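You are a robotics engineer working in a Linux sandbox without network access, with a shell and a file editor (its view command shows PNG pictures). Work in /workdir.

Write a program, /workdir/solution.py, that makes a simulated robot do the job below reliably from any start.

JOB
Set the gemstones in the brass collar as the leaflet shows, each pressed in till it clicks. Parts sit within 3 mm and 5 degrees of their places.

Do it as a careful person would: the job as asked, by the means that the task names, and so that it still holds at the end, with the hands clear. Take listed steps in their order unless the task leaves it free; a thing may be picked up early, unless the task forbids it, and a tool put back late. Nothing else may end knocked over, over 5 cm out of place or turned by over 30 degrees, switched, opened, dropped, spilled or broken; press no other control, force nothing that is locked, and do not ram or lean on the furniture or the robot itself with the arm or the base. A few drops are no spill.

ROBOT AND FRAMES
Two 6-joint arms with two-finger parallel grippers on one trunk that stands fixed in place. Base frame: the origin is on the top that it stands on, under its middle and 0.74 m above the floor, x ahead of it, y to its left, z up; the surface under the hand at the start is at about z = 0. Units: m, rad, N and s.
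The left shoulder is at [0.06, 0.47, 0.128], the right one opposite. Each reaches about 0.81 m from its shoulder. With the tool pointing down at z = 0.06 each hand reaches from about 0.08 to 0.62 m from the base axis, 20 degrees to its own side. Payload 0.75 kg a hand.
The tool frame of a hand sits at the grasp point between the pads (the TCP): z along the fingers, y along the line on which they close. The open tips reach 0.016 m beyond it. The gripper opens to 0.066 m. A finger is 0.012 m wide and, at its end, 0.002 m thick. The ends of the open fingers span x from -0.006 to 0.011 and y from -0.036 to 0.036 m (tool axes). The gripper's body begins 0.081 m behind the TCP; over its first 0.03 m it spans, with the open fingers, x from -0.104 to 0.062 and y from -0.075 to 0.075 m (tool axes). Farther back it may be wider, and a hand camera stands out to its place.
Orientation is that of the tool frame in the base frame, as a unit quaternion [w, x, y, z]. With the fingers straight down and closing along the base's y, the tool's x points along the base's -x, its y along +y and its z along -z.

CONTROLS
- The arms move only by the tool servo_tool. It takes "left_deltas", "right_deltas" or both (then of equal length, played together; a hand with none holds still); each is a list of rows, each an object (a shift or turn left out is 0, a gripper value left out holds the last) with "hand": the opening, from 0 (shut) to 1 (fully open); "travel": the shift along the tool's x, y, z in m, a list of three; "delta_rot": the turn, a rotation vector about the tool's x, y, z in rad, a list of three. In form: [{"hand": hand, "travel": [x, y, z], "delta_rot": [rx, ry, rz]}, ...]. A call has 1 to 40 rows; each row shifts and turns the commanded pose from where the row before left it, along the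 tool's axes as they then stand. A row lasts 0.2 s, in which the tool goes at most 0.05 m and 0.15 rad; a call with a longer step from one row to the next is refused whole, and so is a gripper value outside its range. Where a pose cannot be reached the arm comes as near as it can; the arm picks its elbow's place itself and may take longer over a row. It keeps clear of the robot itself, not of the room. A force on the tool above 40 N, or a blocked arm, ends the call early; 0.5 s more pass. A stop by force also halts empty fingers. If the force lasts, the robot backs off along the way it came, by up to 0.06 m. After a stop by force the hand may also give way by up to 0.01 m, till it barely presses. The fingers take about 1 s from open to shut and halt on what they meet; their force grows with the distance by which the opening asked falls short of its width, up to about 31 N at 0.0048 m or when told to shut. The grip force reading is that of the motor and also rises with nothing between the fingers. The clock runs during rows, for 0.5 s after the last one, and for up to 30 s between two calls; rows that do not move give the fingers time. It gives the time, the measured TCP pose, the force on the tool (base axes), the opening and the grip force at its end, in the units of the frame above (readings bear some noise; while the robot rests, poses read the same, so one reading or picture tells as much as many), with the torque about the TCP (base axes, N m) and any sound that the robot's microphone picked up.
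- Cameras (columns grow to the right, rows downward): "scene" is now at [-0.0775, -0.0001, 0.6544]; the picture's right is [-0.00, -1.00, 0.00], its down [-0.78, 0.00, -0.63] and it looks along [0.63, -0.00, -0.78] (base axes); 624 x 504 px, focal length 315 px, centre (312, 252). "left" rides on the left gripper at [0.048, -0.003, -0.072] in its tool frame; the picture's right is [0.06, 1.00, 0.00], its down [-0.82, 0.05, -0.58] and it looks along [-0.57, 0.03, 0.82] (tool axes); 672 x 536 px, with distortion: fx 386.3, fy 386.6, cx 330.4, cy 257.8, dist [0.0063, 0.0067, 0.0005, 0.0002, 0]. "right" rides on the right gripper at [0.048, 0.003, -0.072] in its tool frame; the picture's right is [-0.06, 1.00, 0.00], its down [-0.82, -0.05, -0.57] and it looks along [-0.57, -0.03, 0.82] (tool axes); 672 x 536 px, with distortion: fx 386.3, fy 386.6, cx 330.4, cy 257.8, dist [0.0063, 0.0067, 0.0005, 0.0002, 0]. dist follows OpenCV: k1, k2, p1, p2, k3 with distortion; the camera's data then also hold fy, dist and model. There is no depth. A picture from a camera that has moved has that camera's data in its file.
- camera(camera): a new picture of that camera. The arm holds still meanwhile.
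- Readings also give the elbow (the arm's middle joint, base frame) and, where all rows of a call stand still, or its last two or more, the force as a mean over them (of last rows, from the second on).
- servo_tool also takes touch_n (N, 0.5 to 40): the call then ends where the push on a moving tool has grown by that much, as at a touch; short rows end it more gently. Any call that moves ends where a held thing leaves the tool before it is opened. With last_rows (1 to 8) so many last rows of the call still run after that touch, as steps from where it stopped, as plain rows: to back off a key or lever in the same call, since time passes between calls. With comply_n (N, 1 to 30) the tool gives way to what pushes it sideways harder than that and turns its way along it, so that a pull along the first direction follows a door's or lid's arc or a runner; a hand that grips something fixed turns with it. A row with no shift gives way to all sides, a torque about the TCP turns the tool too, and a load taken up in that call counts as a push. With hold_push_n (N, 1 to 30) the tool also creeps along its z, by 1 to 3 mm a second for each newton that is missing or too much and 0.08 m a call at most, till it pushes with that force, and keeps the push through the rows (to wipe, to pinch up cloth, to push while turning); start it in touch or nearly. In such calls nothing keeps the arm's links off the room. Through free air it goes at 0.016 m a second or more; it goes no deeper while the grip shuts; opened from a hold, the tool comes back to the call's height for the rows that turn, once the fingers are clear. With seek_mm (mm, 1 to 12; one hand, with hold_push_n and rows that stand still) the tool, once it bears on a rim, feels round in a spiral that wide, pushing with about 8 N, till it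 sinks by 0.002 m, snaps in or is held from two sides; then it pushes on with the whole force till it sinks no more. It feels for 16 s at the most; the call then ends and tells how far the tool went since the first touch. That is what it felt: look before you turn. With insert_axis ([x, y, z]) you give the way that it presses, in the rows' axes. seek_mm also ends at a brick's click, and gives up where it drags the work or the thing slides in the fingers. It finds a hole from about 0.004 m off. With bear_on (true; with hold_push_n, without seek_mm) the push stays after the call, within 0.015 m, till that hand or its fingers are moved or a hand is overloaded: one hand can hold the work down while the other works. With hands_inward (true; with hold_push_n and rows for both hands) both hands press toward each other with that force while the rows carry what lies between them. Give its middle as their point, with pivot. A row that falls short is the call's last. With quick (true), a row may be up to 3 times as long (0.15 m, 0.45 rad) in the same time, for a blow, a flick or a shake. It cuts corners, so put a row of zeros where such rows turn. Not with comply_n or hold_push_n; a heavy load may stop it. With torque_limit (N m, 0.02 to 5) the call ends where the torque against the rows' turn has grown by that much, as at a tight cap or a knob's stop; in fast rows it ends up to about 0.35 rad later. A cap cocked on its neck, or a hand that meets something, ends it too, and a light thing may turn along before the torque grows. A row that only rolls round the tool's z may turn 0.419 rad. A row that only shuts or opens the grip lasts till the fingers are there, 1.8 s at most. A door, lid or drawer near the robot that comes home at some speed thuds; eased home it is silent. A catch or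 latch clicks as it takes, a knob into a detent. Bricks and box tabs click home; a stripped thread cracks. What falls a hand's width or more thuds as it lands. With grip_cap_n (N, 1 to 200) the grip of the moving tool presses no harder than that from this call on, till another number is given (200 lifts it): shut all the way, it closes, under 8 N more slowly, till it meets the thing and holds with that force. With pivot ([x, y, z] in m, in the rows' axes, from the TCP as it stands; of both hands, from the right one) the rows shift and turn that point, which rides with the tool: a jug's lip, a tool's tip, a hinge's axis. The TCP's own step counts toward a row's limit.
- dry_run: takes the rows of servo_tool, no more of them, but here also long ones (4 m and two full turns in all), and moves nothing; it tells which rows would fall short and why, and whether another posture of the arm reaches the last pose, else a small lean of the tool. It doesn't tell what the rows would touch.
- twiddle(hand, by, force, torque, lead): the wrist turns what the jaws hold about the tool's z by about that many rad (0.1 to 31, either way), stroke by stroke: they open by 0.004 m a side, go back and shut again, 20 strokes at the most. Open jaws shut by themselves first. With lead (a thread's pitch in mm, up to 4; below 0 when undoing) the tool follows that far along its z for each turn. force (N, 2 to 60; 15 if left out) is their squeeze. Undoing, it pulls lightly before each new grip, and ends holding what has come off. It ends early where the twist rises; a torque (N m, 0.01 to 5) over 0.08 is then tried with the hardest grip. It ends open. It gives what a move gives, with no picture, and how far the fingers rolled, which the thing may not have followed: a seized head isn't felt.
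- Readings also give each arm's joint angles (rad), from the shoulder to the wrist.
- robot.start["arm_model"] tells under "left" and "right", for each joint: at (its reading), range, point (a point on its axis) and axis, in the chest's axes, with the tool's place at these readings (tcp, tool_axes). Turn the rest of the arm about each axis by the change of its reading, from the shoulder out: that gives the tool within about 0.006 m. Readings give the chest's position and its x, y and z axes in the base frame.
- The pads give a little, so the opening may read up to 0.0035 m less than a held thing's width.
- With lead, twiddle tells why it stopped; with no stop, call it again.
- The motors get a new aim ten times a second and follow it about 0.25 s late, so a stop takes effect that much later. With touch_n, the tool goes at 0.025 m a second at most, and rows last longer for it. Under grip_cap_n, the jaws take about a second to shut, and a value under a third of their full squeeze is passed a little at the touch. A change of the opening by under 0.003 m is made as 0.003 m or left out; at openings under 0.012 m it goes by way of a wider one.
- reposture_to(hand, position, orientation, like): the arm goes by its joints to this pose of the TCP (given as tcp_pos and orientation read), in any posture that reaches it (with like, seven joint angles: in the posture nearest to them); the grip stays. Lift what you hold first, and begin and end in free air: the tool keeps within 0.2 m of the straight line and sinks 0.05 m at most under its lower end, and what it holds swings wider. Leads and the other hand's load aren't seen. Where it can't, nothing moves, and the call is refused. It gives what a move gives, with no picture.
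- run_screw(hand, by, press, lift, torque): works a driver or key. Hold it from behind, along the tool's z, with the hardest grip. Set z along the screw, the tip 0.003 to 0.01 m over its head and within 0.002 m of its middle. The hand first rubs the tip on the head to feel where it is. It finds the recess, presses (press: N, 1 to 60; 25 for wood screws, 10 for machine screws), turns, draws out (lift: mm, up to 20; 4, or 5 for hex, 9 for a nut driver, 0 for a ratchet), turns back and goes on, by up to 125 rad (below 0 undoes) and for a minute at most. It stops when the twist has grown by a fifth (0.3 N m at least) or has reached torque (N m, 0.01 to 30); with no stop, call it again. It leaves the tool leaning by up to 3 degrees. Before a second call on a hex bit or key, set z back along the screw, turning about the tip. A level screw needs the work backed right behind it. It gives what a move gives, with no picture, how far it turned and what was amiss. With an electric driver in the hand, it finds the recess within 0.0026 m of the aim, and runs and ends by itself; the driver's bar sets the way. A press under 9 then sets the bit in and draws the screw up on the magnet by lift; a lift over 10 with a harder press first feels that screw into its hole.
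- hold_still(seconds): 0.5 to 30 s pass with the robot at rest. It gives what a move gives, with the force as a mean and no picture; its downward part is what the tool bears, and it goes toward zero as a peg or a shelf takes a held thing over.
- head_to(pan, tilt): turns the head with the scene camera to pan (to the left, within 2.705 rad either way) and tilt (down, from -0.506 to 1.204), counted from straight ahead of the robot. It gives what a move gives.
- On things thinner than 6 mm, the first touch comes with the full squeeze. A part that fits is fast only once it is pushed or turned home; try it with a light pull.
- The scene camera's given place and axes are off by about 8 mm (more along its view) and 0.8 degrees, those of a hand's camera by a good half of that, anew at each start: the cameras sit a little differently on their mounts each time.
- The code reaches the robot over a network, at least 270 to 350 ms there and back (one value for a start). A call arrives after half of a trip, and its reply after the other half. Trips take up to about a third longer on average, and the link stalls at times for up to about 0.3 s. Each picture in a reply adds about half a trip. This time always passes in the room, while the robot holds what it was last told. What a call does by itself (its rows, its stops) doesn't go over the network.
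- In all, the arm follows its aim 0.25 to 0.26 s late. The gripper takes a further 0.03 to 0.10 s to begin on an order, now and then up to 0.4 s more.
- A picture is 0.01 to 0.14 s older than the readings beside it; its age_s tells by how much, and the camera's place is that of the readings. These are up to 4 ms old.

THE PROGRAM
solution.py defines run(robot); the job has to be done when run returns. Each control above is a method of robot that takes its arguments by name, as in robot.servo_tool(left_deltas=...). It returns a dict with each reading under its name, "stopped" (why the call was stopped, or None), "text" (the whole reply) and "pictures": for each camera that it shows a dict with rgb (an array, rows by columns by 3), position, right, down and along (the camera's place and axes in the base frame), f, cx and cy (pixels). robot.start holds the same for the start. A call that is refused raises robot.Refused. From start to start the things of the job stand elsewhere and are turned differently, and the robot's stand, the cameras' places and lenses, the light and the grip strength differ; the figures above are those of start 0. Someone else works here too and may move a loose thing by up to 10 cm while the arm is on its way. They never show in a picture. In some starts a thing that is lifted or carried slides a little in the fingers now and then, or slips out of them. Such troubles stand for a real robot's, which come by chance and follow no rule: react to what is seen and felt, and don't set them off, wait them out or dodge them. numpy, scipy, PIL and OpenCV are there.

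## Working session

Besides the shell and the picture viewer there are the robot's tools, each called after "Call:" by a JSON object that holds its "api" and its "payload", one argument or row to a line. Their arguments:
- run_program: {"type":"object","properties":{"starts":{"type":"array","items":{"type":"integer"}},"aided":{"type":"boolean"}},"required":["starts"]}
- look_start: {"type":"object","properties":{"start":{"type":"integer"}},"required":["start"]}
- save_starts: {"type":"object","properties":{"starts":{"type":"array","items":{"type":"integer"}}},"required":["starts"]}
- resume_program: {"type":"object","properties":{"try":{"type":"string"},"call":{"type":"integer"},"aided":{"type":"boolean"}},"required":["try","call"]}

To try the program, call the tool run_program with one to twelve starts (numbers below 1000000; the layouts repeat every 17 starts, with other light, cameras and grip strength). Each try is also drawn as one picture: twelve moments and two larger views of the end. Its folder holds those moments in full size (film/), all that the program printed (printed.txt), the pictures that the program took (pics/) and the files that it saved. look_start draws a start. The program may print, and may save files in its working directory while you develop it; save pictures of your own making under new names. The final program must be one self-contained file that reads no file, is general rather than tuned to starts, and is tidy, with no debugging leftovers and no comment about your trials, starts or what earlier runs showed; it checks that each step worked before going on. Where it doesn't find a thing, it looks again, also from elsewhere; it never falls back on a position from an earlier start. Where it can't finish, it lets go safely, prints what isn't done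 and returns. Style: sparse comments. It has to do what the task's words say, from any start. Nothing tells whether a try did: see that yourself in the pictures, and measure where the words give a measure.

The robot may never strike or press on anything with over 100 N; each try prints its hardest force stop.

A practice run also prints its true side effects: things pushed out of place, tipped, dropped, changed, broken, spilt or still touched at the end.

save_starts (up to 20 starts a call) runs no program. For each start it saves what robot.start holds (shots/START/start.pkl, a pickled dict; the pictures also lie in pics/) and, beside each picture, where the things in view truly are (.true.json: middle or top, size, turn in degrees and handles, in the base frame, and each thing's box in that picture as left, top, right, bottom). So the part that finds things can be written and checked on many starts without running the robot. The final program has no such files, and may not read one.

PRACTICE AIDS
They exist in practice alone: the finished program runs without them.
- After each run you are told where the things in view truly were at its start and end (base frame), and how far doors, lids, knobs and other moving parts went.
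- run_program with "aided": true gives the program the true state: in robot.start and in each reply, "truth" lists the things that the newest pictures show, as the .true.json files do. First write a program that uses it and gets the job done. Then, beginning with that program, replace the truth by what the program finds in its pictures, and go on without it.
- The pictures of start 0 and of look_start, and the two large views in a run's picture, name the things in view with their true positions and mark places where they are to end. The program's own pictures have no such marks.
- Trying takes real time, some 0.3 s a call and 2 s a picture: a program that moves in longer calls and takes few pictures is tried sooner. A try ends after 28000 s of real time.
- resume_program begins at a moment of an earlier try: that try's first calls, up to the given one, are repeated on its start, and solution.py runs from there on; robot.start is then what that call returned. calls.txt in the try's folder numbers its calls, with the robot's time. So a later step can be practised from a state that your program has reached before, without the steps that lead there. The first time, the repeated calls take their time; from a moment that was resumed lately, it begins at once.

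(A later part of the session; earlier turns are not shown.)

```bash
cd /workdir && cat src/e_job.py src/x_exp.py src/z_dev.py; cat dev.py show.py
```

```text
CARRY_Z = 0.062
HOLD = 0.0055
BOSS_Z = 0.0207
REACH = 0.565


def height(kind):
    return sum(STONES[kind][1:])


def heading(v):
    return np.arctan2(v[1], v[0])


class Job:
    def __init__(self, robot):
        self.model = Model()
        self.left, self.right = self.arms = [Arm(robot, side, self.model) for side in ('left', 'right')]
        self.filled = []
        self.loose = []
        self.busy = None
        self.collar_known = False
        self.mount_views = {arm: [View(robot.start['pictures'][arm.side])] for arm in self.arms}

    def other(self, arm):
        return self.left if arm is self.right else self.right

    def travel(self, arm, p, yaw, opening=None):
        """Goes to a place by way of a height that clears the work."""
        p, at = np.array(p, float), arm.where()
        if at[2] < CARRY_Z - 0.012:
            arm.move(np.r_[at[:2], CARRY_Z])
        if not arm.anchored:
            arm.anchor()
        if not arm.move(np.r_[p[:2], max(p[2], CARRY_Z)], upright(yaw), opening=opening):
            raise Failed('the arm was stopped on its way')
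        if p[2] < CARRY_Z:
            arm.move(p, upright(yaw))

    def park(self, arm):
        self.travel(arm, [0.25, 0.3 * arm.sign, 0.12], -0.7 * arm.sign)

    def take_turn(self, arm):
        if self.busy is not arm:
            self.park(self.other(arm))
            self.busy = arm

    def see_collar(self, arm, view, spread=(0.003, 0.02), reaches=(8, 5, 3, 2)):
        origin, R = collar_frame(self.model.x[Model.COLLAR])
        fit = fit_collar(view, (R.T @ (view.p - origin), R.T @ view.R), self.filled, spread, reaches, view.hidden)
        if fit is None or fit[2] < 40 or fit[3] < 0.65:
            return False
        (p, axes), info = fit[:2]

        def misfit(x):
            origin, R = collar_frame(x[Model.COLLAR])
            eye, turned = arm.camera(view.q, x)
            return np.r_[R.T @ (eye - origin) - p, log_rot(R.T @ turned @ axes.T)]

        lever = np.cross(np.eye(3), axes @ arm.mount[1].T @ (arm.mount[0] - FINGERTIPS))
        shift = np.block([[np.eye(3), lever.T], [np.zeros((3, 3)), np.eye(3)]])
        noise = shift @ np.diag([0.0003] * 3 + [0.003] * 3) ** 2 @ shift.T
        done = self.model.update(misfit, info, noise, 8)
        view.p, view.R = arm.camera(view.q)
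        return done

    def see_stone(self, arm, view, stone):
        seen = view.R.T @ (stone.base - view.p)

        def misfit(x):
            eye, axes = arm.camera(view.q, x)
            return axes.T @ (x[Model.STONE] - eye) - seen

        noise = np.eye(3) * (0.0002 + 0.001 * seen[2]) ** 2 + np.outer(seen, seen) * 0.012 ** 2
        done = self.model.update(misfit, view.R.T @ stone.info @ view.R, noise, 6)
        view.p, view.R = arm.camera(view.q)
        return done

    def learn_arm(self, arm):
        """Finds the collar and, from several views of it, the errors of the arm."""
        self.take_turn(arm)
        s = arm.sign
        for x, y in ((0.26, 0.1), (0.2, 0.06), (0.32, 0.06), (0.26, 0.17), (0.26, 0.0)):
            self.travel(arm, [x, y * s, 0.17], -s * np.pi / 2, FULL_OPEN)
            view = arm.look()
            self.mount_views[arm].append(view)
            mount = fit_mount(self.mount_views[arm], arm.width, arm.given_mount)
            if mount is None:
                continue
            arm.mount = mount
            view.p, view.R = arm.camera(view.q)
            view.hidden[:] = 0
            hide_fingers(view, arm.width, mount)
            score, place = spot_collar(view)
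            if score < 0.45:
                continue
            origin, R = collar_frame(place)
            if not self.collar_known:
                self.model.restart(Model.COLLAR, place, [0.1, 0.1, 0.5, 0.001])
            known, turned = collar_frame(self.model.x[Model.COLLAR])
            view.p, view.R = known + turned @ R.T @ (view.p - origin), turned @ R.T @ view.R
            if self.see_collar(arm, view, (0.01, 0.05), (16, 10, 6, 4, 2.5, 2)):
                self.collar_known = True
                break
        else:
            raise Failed('the collar was not found')
        for ahead, aside, z, yaw in ((0.01, 0.07, 0.1, -1.57), (-0.03, 0.05, 0.1, -0.7), (-0.05, 0.03, 0.08, 0.3),
                                     (0.05, 0.05, 0.09, -2.5)):
            self.travel(arm, np.r_[self.model.x[Model.COLLAR][:2] + [ahead, s * aside], z], s * yaw)
            self.see_collar(arm, arm.look(), (0.006, 0.04), (20, 12, 7, 4, 2.5, 2))

    def survey(self, arm):
        for x, y in ((0.25, 0.37), (0.2, 0.26)):
            self.travel(arm, [x, y * arm.sign, 0.19], -arm.sign * np.pi / 2, FULL_OPEN)
            view = arm.look()
            for kind in STONES:
                for stone in spot_stones(view, kind, TRAY_Z, view.hidden):
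                    ray = stone.base - view.p
                    place = view.p + ray * (TRAY_Z - view.p[2]) / ray[2]
                    if stone.score < 0.8 or np.linalg.norm(place - stone.base) > 0.06 * np.linalg.norm(ray):
                        continue
                    if place[0] < 0.42 and abs(place[1]) > 0.15 and all(np.linalg.norm(place - p) > 0.012 for _, p in self.loose):
                        self.loose.append((kind, place))

    def pick(self, arm, kind, place):
        """Takes a stone; returns where the middle of its foot is in the hand, or None."""
        self.take_turn(arm)
        model, radius = self.model, STONES[kind][0]
        yaw = heading(place - arm.shoulder)
        model.restart(Model.STONE, place, [0.01, 0.01, 0.0003 if place[2] < 0.01 else 0.003])
        self.travel(arm, np.r_[place[:2], max(CARRY_Z, place[2] + 0.045)], yaw, 2 * radius + 0.016)
        for reach, rise in ((0.012, height(kind) + 0.007), (0.003, HOLD + 0.004)):
            view = arm.look()
            if place[2] > 0.01:
                self.see_collar(arm, view)
            stone = search_stone(view, kind, model.x[Model.STONE], UP, view.hidden, np.eye(3)[:2], reach,
                                 np.eye(3) * 0.003 ** 2)
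            if not (stone.sure and self.see_stone(arm, view, stone)) and reach > 0.01:
                return None
            arm.move(model.x[Model.STONE] + UP * rise, upright(yaw), speed=0.008)
        goal = model.x[Model.STONE] + UP * HOLD
        arm.aim(goal, FINGERTIPS, 0.0008)
        arm.lower(goal[2], FINGERTIPS)
        arm.grip(0)
        if abs(arm.width - 2 * radius) > 0.004:
            arm.grip(2 * radius + 0.016)
            return None
        p, R, _ = arm.hand(arm.q, np.zeros(3))
        return R.T @ (model.x[Model.STONE] - p) * [1, 0, 1]

    def see_held(self, arm, view, kind, foot):
        """Where the held stone's foot is in the hand now; hides the stone in the view."""
        close = copy.copy(view)
        close.p, close.R = arm.mount
        stone = search_stone(close, kind, foot, -UP, 0 * view.hidden, np.eye(3)[::2], 0.004, np.eye(3) * 0.002 ** 2)
        if stone.sure:
            ray = stone.base - close.p
            noise = np.eye(3) * 0.0001 ** 2 + np.outer(ray, ray) * 0.01 ** 2
            spread = np.eye(3) * (0.0005 ** 2 + np.sum(np.cross(stone.base - foot, unit(ray)) ** 2))
            foot = foot + spread @ np.linalg.solve(spread + noise, stone.base - foot)
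        close.cover(view.hidden, silhouette(kind, foot, -UP, close.p)[0], 6)
        return foot

    def bring(self, arm, kind, foot, target, yaw):
        """Brings the held stone to just above target(), looking twice on the way."""
        for rise in (CARRY_Z - HOLD - target()[2], 0.009):
            p = target() + UP * rise
            if rise > 0.01:
                self.travel(arm, np.r_[(p + upright(yaw) @ (FINGERTIPS - foot))[:2], CARRY_Z], yaw)
            else:
                arm.move(p, upright(yaw), foot, speed=0.01)
            view = arm.look()
            foot = self.see_held(arm, view, kind, foot)
            self.see_collar(arm, view)
        return foot

    def socket_yaw(self, arm, k):
        """Fingers across the row, with the camera facing along the collar where the wrist allows it."""
        seat = self.model.seat(k)
        along = heading(seat - self.model.on_collar([INNER_EDGE[0], 0, 0])) + np.pi / 2
        natural = heading(seat - arm.shoulder)
        toward = self.model.on_collar([-0.03, 0, 0]) - seat
        return min((along, along + np.pi), key=lambda yaw: 10 * (abs(wrap(yaw - natural)) > 2.7)
                   + 0.1 * abs(wrap(yaw - natural)) - 10 * circle(np.array(yaw)) @ toward)

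    def set_stone(self, arm, k, foot):
        kind = KINDS[k]
        yaw = self.socket_yaw(arm, k)
        foot = self.bring(arm, kind, foot, lambda: self.model.seat(k), yaw)
        rim = self.model.seat(k) + UP * (RIM_Z - SEAT_Z)
        arm.aim(rim, foot, 0.0004)
        arm.lower(rim[2] + 0.002, foot)
        arm.aim(rim, foot, 0.0003)
        arm.lower(rim[2] - 0.002, foot)
        rest, clicked = arm.command, False
        for force in range(4, 37, 4):
            if not arm.send([rest + arm.pressing(force, foot)] * 2):
                break
            if 'click' in arm.text:
                clicked = True
                break
        arm.send([(rest + arm.command) / 2, rest, rest])
        arm.grip(2 * STONES[kind][0] + 0.008)
        at = arm.where()
        arm.move(np.r_[at[:2], CARRY_Z - 0.01], speed=0.01)
        arm.look()
        self.filled.append(k)
        return clicked

    def relay(self, arm, kind, foot):
        """Stands the stone on the boss, where both arms reach it."""
        middle = self.model.on_collar([INNER_EDGE[0], 0, BOSS_Z])
        target = lambda: self.model.on_collar([INNER_EDGE[0], 0, BOSS_Z]) + offset
        offset = np.array([-0.01, np.clip(-middle[1], -0.02, 0.02), 0])
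        foot = self.bring(arm, kind, foot, target, heading(middle - arm.shoulder))
        arm.lower(target()[2] - 0.0005, foot)
        place = arm.where(foot)
        arm.grip(2 * STONES[kind][0] + 0.012)
        return place

    def reach(self, arm, p):
        return np.linalg.norm((p - arm.shoulder)[:2])

    def fill(self, k):
        kind, seat = KINDS[k], self.model.seat(k)
        index = min((i for i, stone in enumerate(self.loose) if stone[0] == kind),
                    key=lambda i: np.linalg.norm(self.loose[i][1] - seat))
        place = self.loose.pop(index)[1]
        arm = min(self.arms, key=lambda arm: self.reach(arm, place))
        foot = self.pick(arm, kind, place)
        if foot is None:
            raise Failed('pick')
        if self.reach(arm, seat) > REACH:
            place = self.relay(arm, kind, foot)
            arm = self.other(arm)
            foot = self.pick(arm, kind, place)
            if foot is None:
                raise Failed('relay pick')
        return self.set_stone(arm, k, foot)

    def run(self):
        for arm in (self.right, self.left):
            self.learn_arm(arm)
            self.survey(arm)
        for step in STEPS:
            for kind in step:
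                for k in [k for k in range(len(KINDS)) if KINDS[k] == kind][::-1]:
                    self.fill(k)


def run(robot):
    Job(robot).run()


_OFF = [(0, 0), (1.0, 0), (0, 1.0), (-1.5, 0), (0, -1.5), (2, 0), (0, 2), (0, 0), (1.0, 0), (0, -1.0), (0, 1.5), (-2, 0), (2.5, 0)]
def _set_stone(self, arm, k, foot):
    kind = KINDS[k]
    n = len(self.filled)
    yaw = self.socket_yaw(arm, k)
    off = np.r_[_OFF[n], 0] / 1000
    lip = lambda: self.model.on_collar(np.r_[SOCKETS[k], LIP_Z]) + off
    foot = self.bring(arm, kind, foot, lip, yaw)
    arm.aim(lip(), foot, 0.0005)
    arm.lower(lip()[2] + 0.004, foot)
    if arm.where(foot)[2] > lip()[2] + 0.001:
        arm.aim(lip(), foot, 0.0004)
    arm.clicked = False
    arm.lower(lip()[2] - 0.0035, foot)
    note('LANDED', _OFF[n], (arm.where(foot) - lip() + off) * 1000)
    for f in (8, 14, 20, 26):
        arm.press([f]); note('PUSH', f, (arm.where(foot) - lip() + off) * 1000, arm.clicked)
        if arm.clicked: break
    self.see_held(arm, arm.look(), kind, foot)
    arm.grip(2 * STONES[kind][0] + 0.008)
    at = arm.where()
    arm.move(np.r_[at[:2], CARRY_Z - 0.005], speed=0.01)
    arm.anchor()
    self.filled.append(k)
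    self.model.P[[30, 31, 32], [30, 31, 32]] += np.array([0.001, 0.001, 0.01]) ** 2
    view = arm.look()
    self.see_collar(arm, view)
    search_stone(view, kind, self.model.seat(k), UP, view.hidden, np.eye(3)[:2], 0.002, np.eye(3) * 0.001 ** 2)
    if not arm.clicked:
        arm.grip(0)
        top = self.model.seat(k) + UP * height(kind)
        arm.move(top + UP * 0.009, upright(yaw), speed=0.01)
        arm.aim(top, FINGERTIPS, 0.0005)
        arm.lower(top[2], FINGERTIPS)
        arm.press((8, 14, 20, 26))
        note('TOP', arm.clicked, (arm.where() - top) * 1000)
        arm.move(np.r_[at[:2], CARRY_Z - 0.005], speed=0.01, opening=0.04)
        arm.anchor()
        view = arm.look()
        self.see_collar(arm, view)
        search_stone(view, kind, self.model.seat(k), UP, view.hidden, np.eye(3)[:2], 0.002, np.eye(3) * 0.001 ** 2)
    return arm.clicked
Job.set_stone = _set_stone


# ---- development only ----
import pickle, traceback, time
_LOG, _OUT = [], []
_LIMIT = 99
def note(*a):
    f = lambda x: (np.round(x, 2).tolist() if isinstance(x, (np.ndarray, float, np.floating)) else x)
    _OUT.append('%4d ' % len(_LOG) + ' '.join(str(f(x)) for x in a))
_PLAIN = ('t:', 'left_', 'right_', 'chest', 'head', 'taken', 'left joints', 'right joints', 'stops so far')
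class _Spy:
    def __init__(s, robot):
        s.r = robot; s.start = robot.start; s.Refused = robot.Refused
    def __getattr__(s, name):
        def call(**kw):
            try: r = getattr(s.r, name)(**kw)
            except s.r.Refused as e:
                _LOG.append((name, kw, {'refused': str(e)})); note('REFUSED', name, str(e)); raise
            c = dict(r); c['pictures'] = {k: {a: b for a, b in p.items() if a != 'rgb'} for k, p in r.get('pictures', {}).items()}
            _LOG.append((name, kw, c))
            extra = [x for x in r['text'].split('\n') if not x.startswith(_PLAIN)]
            if extra or r.get('stopped'): note('   TEXT', r.get('stopped'), extra)
            return r
        return call
def _wrap(cls, name, after, before=None):
    if not hasattr(cls, name): return
    f = getattr(cls, name)
    def g(s, *a, **k):
        b = before(s, *a, **k) if before else None
        r = f(s, *a, **k); after(s, r, b, *a, **k); return r
    setattr(cls, name, g)
_PLAY = []
def _sent(s, r, b, *a, **k):
    rep = _LOG[-1][2]
    _PLAY.append((len(_LOG), s.side, b[0], b[1], s.q, s.command))
    note('     ', s.side[0], 'tip', s.where() * 1000, 'lag', np.round((s.q - s.command) * 1000).astype(int), 'F', rep.get(s.side + '_force'), 'w', s.width * 1000, rep.get(s.side + '_grasp_force'))
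_wrap(Arm, 'send', _sent, lambda s, *a, **k: (s.q, s.command))
_wrap(Arm, 'move', lambda s, r, b, p, R=None, point=FINGERTIPS, **k: note('   move err', (s.where(point) - p) * 1000))
_wrap(Arm, 'aim', lambda s, r, b, p, point, tol: note('   aim', r, 'at', (s.where(point) - p) * 1000))
_wrap(Arm, 'lower', lambda s, r, b, z, point: note('   lower', r, 'dz', (s.where(point)[2] - z) * 1000))
_wrap(Job, 'see_collar', lambda s, r, b, arm, v, *a, **k: note('  see_collar', r, _FIT[0], 'shift', (arm.where() - s.model.seat(6) - b) * 1000, 'collar', s.model.x[Model.COLLAR] * 1000), lambda s, arm, *a, **k: arm.where() - s.model.seat(6))
_wrap(Job, 'see_stone', lambda s, r, b, arm, v, st: note('  see_stone', r, 'shift', (s.model.x[Model.STONE] - arm.where() - b) * 1000, 'at', s.model.x[Model.STONE] * 1000), lambda s, arm, *a: s.model.x[Model.STONE] - arm.where())
_wrap(Job, 'see_held', lambda s, r, b, arm, v, kind, foot, *a: note('  see_held', foot * 1000, '->', r if r is None else r * 1000))
_wrap(Job, 'pick', lambda s, r, b, *a: note('PICKED', r if r is None else r * 1000), lambda s, arm, kind, place, *a: note('PICK', arm.side, kind, place * 1000))
_wrap(Job, 'survey', lambda s, r, b, *a: note('LOOSE', [(k[0], np.round(p[:2] * 1000, 1).tolist()) for k, p, *_ in s.loose]))
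_wrap(Job, 'learn_arm', lambda s, r, b, arm: note('LEARNT', arm.side, s.model.x[Model.ARM[arm.side]] * 1000, 'mount', (arm.mount[0] - arm.given_mount[0]) * 1000))
def _set(s, r, b, arm, k, *a):
    note('SET', k, KINDS[k], r, 'seat', s.model.seat(k) * 1000); print('set', k, KINDS[k], r, 'call', len(_LOG))
    if len(s.filled) >= _LIMIT: raise KeyboardInterrupt
_wrap(Job, 'set_stone', _set, lambda s, arm, k, *a: note('SETTING', arm.side, k, KINDS[k]))
_FIT = [None]; _fc = fit_collar
def fit_collar(*a):
    r = _fc(*a); _FIT[0] = r and (r[2], round(float(r[3]), 2)); return r
_ss = search_stone
def search_stone(view, kind, base, axis, mask, ways, reach, spread):
    r = _ss(view, kind, base, axis, mask, ways, reach, spread)
    if spread[0, 0] < 0.009 ** 2: note('  search', kind, 'score', r.score, 'outline', r.outline, 'off', (r.base - base) * 1000)
    return r
_run = run
def run(robot):
    try: _run(_Spy(robot))
    except KeyboardInterrupt: pass
    except Exception: traceback.print_exc(); note(traceback.format_exc())
    finally:
        open('notes.txt', 'w').write('\n'.join(_OUT) + '\n')
        pickle.dump((robot.start, _LOG, _PLAY), open('log.pkl', 'wb'))
import glob,pickle,sys,json
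exec(''.join(open(f).read() for f in sorted(glob.glob('/workdir/src/[a-y]_*.py'))))
np.set_printoptions(suppress=True,linewidth=200)
def load_old(run):
    L=pickle.load(open(run+'/log.pkl','rb'));out=[];last=L[0]
    for l in L[1:]:
        if 'cmd' in l: last=l
        for k,p in l.get('pictures',{}).items(): out.append((k,p,last))
    return L[0],out
def nominal(pic,l,side):
    v=View(pic);R=from_quat(l[side+'_orientation']);return R.T@(v.p-l[side+'_tcp_pos']),R.T@v.R
def draw(v,uv,col=(255,0,0),im=None,s=2):
    if im is None:
        im=v.rgb.copy();im[v.hidden>0]=im[v.hidden>0]*0.7+[0,0,60];im=cv2.resize(np.clip(im,0,255).astype(np.uint8),None,fx=s,fy=s,interpolation=cv2.INTER_CUBIC)
    for p in np.reshape(uv,(-1,2)): cv2.circle(im,tuple(np.round((p+.5)*s-.5).astype(int).tolist()),1,col,-1)
    return im
def save(ims,cols,name='/workdir/tmp/a.png',sc=1):
    ims=list(ims)
    while len(ims)%cols: ims.append(ims[0]*0)
    g=np.vstack([np.hstack(ims[i:i+cols]) for i in range(0,len(ims),cols)])
    cv2.imwrite(name,cv2.resize(g,None,fx=sc,fy=sc,interpolation=cv2.INTER_AREA)[:,:,::-1])
def load(run):
    st,LOG,PLAY=pickle.load(open(run+'/log.pkl','rb'))
    files=sorted([f for f in glob.glob(run+'/pics/*.png') if not f.split('/')[-1].startswith('000_')],key=lambda f:int(f.split('/')[-1].split('_')[0]))
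    F={};k=0
    for n,(name,kw,r) in enumerate(LOG,1):
        if name=='camera': F[n]=files[k];k+=1
    return st,LOG,PLAY,F
# show.py run cols scale n1 n2 ... | a-b   (call numbers of the notes); scale<0: crop about the fingers
from dev import *
run=glob.glob(f'runs/{sys.argv[1]}_*')[0];st,LOG,PLAY,F=load(run);ims=[];sc=float(sys.argv[3])
for a in sys.argv[4:]:
    lo,hi=(map(int,a.split('-')) if '-' in a else (int(a),int(a)))
    for n in F:
        if lo<=n<=hi:
            im=cv2.imread(F[n])[:,:,::-1]
            if im.shape[:2]!=(536,672): im=cv2.copyMakeBorder(im,0,536-im.shape[0],0,672-im.shape[1],0)
            if sc<0: im=im[30:330,180:490]
            im=cv2.resize(im,None,fx=abs(sc),fy=abs(sc),interpolation=cv2.INTER_CUBIC if abs(sc)>1 else cv2.INTER_AREA)
            cv2.putText(im,f'{n} '+F[n].split('_')[-1][0],(5,im.shape[0]-8),0,0.7,(255,255,0),2);ims.append(im)
save(ims,int(sys.argv[2]))
```

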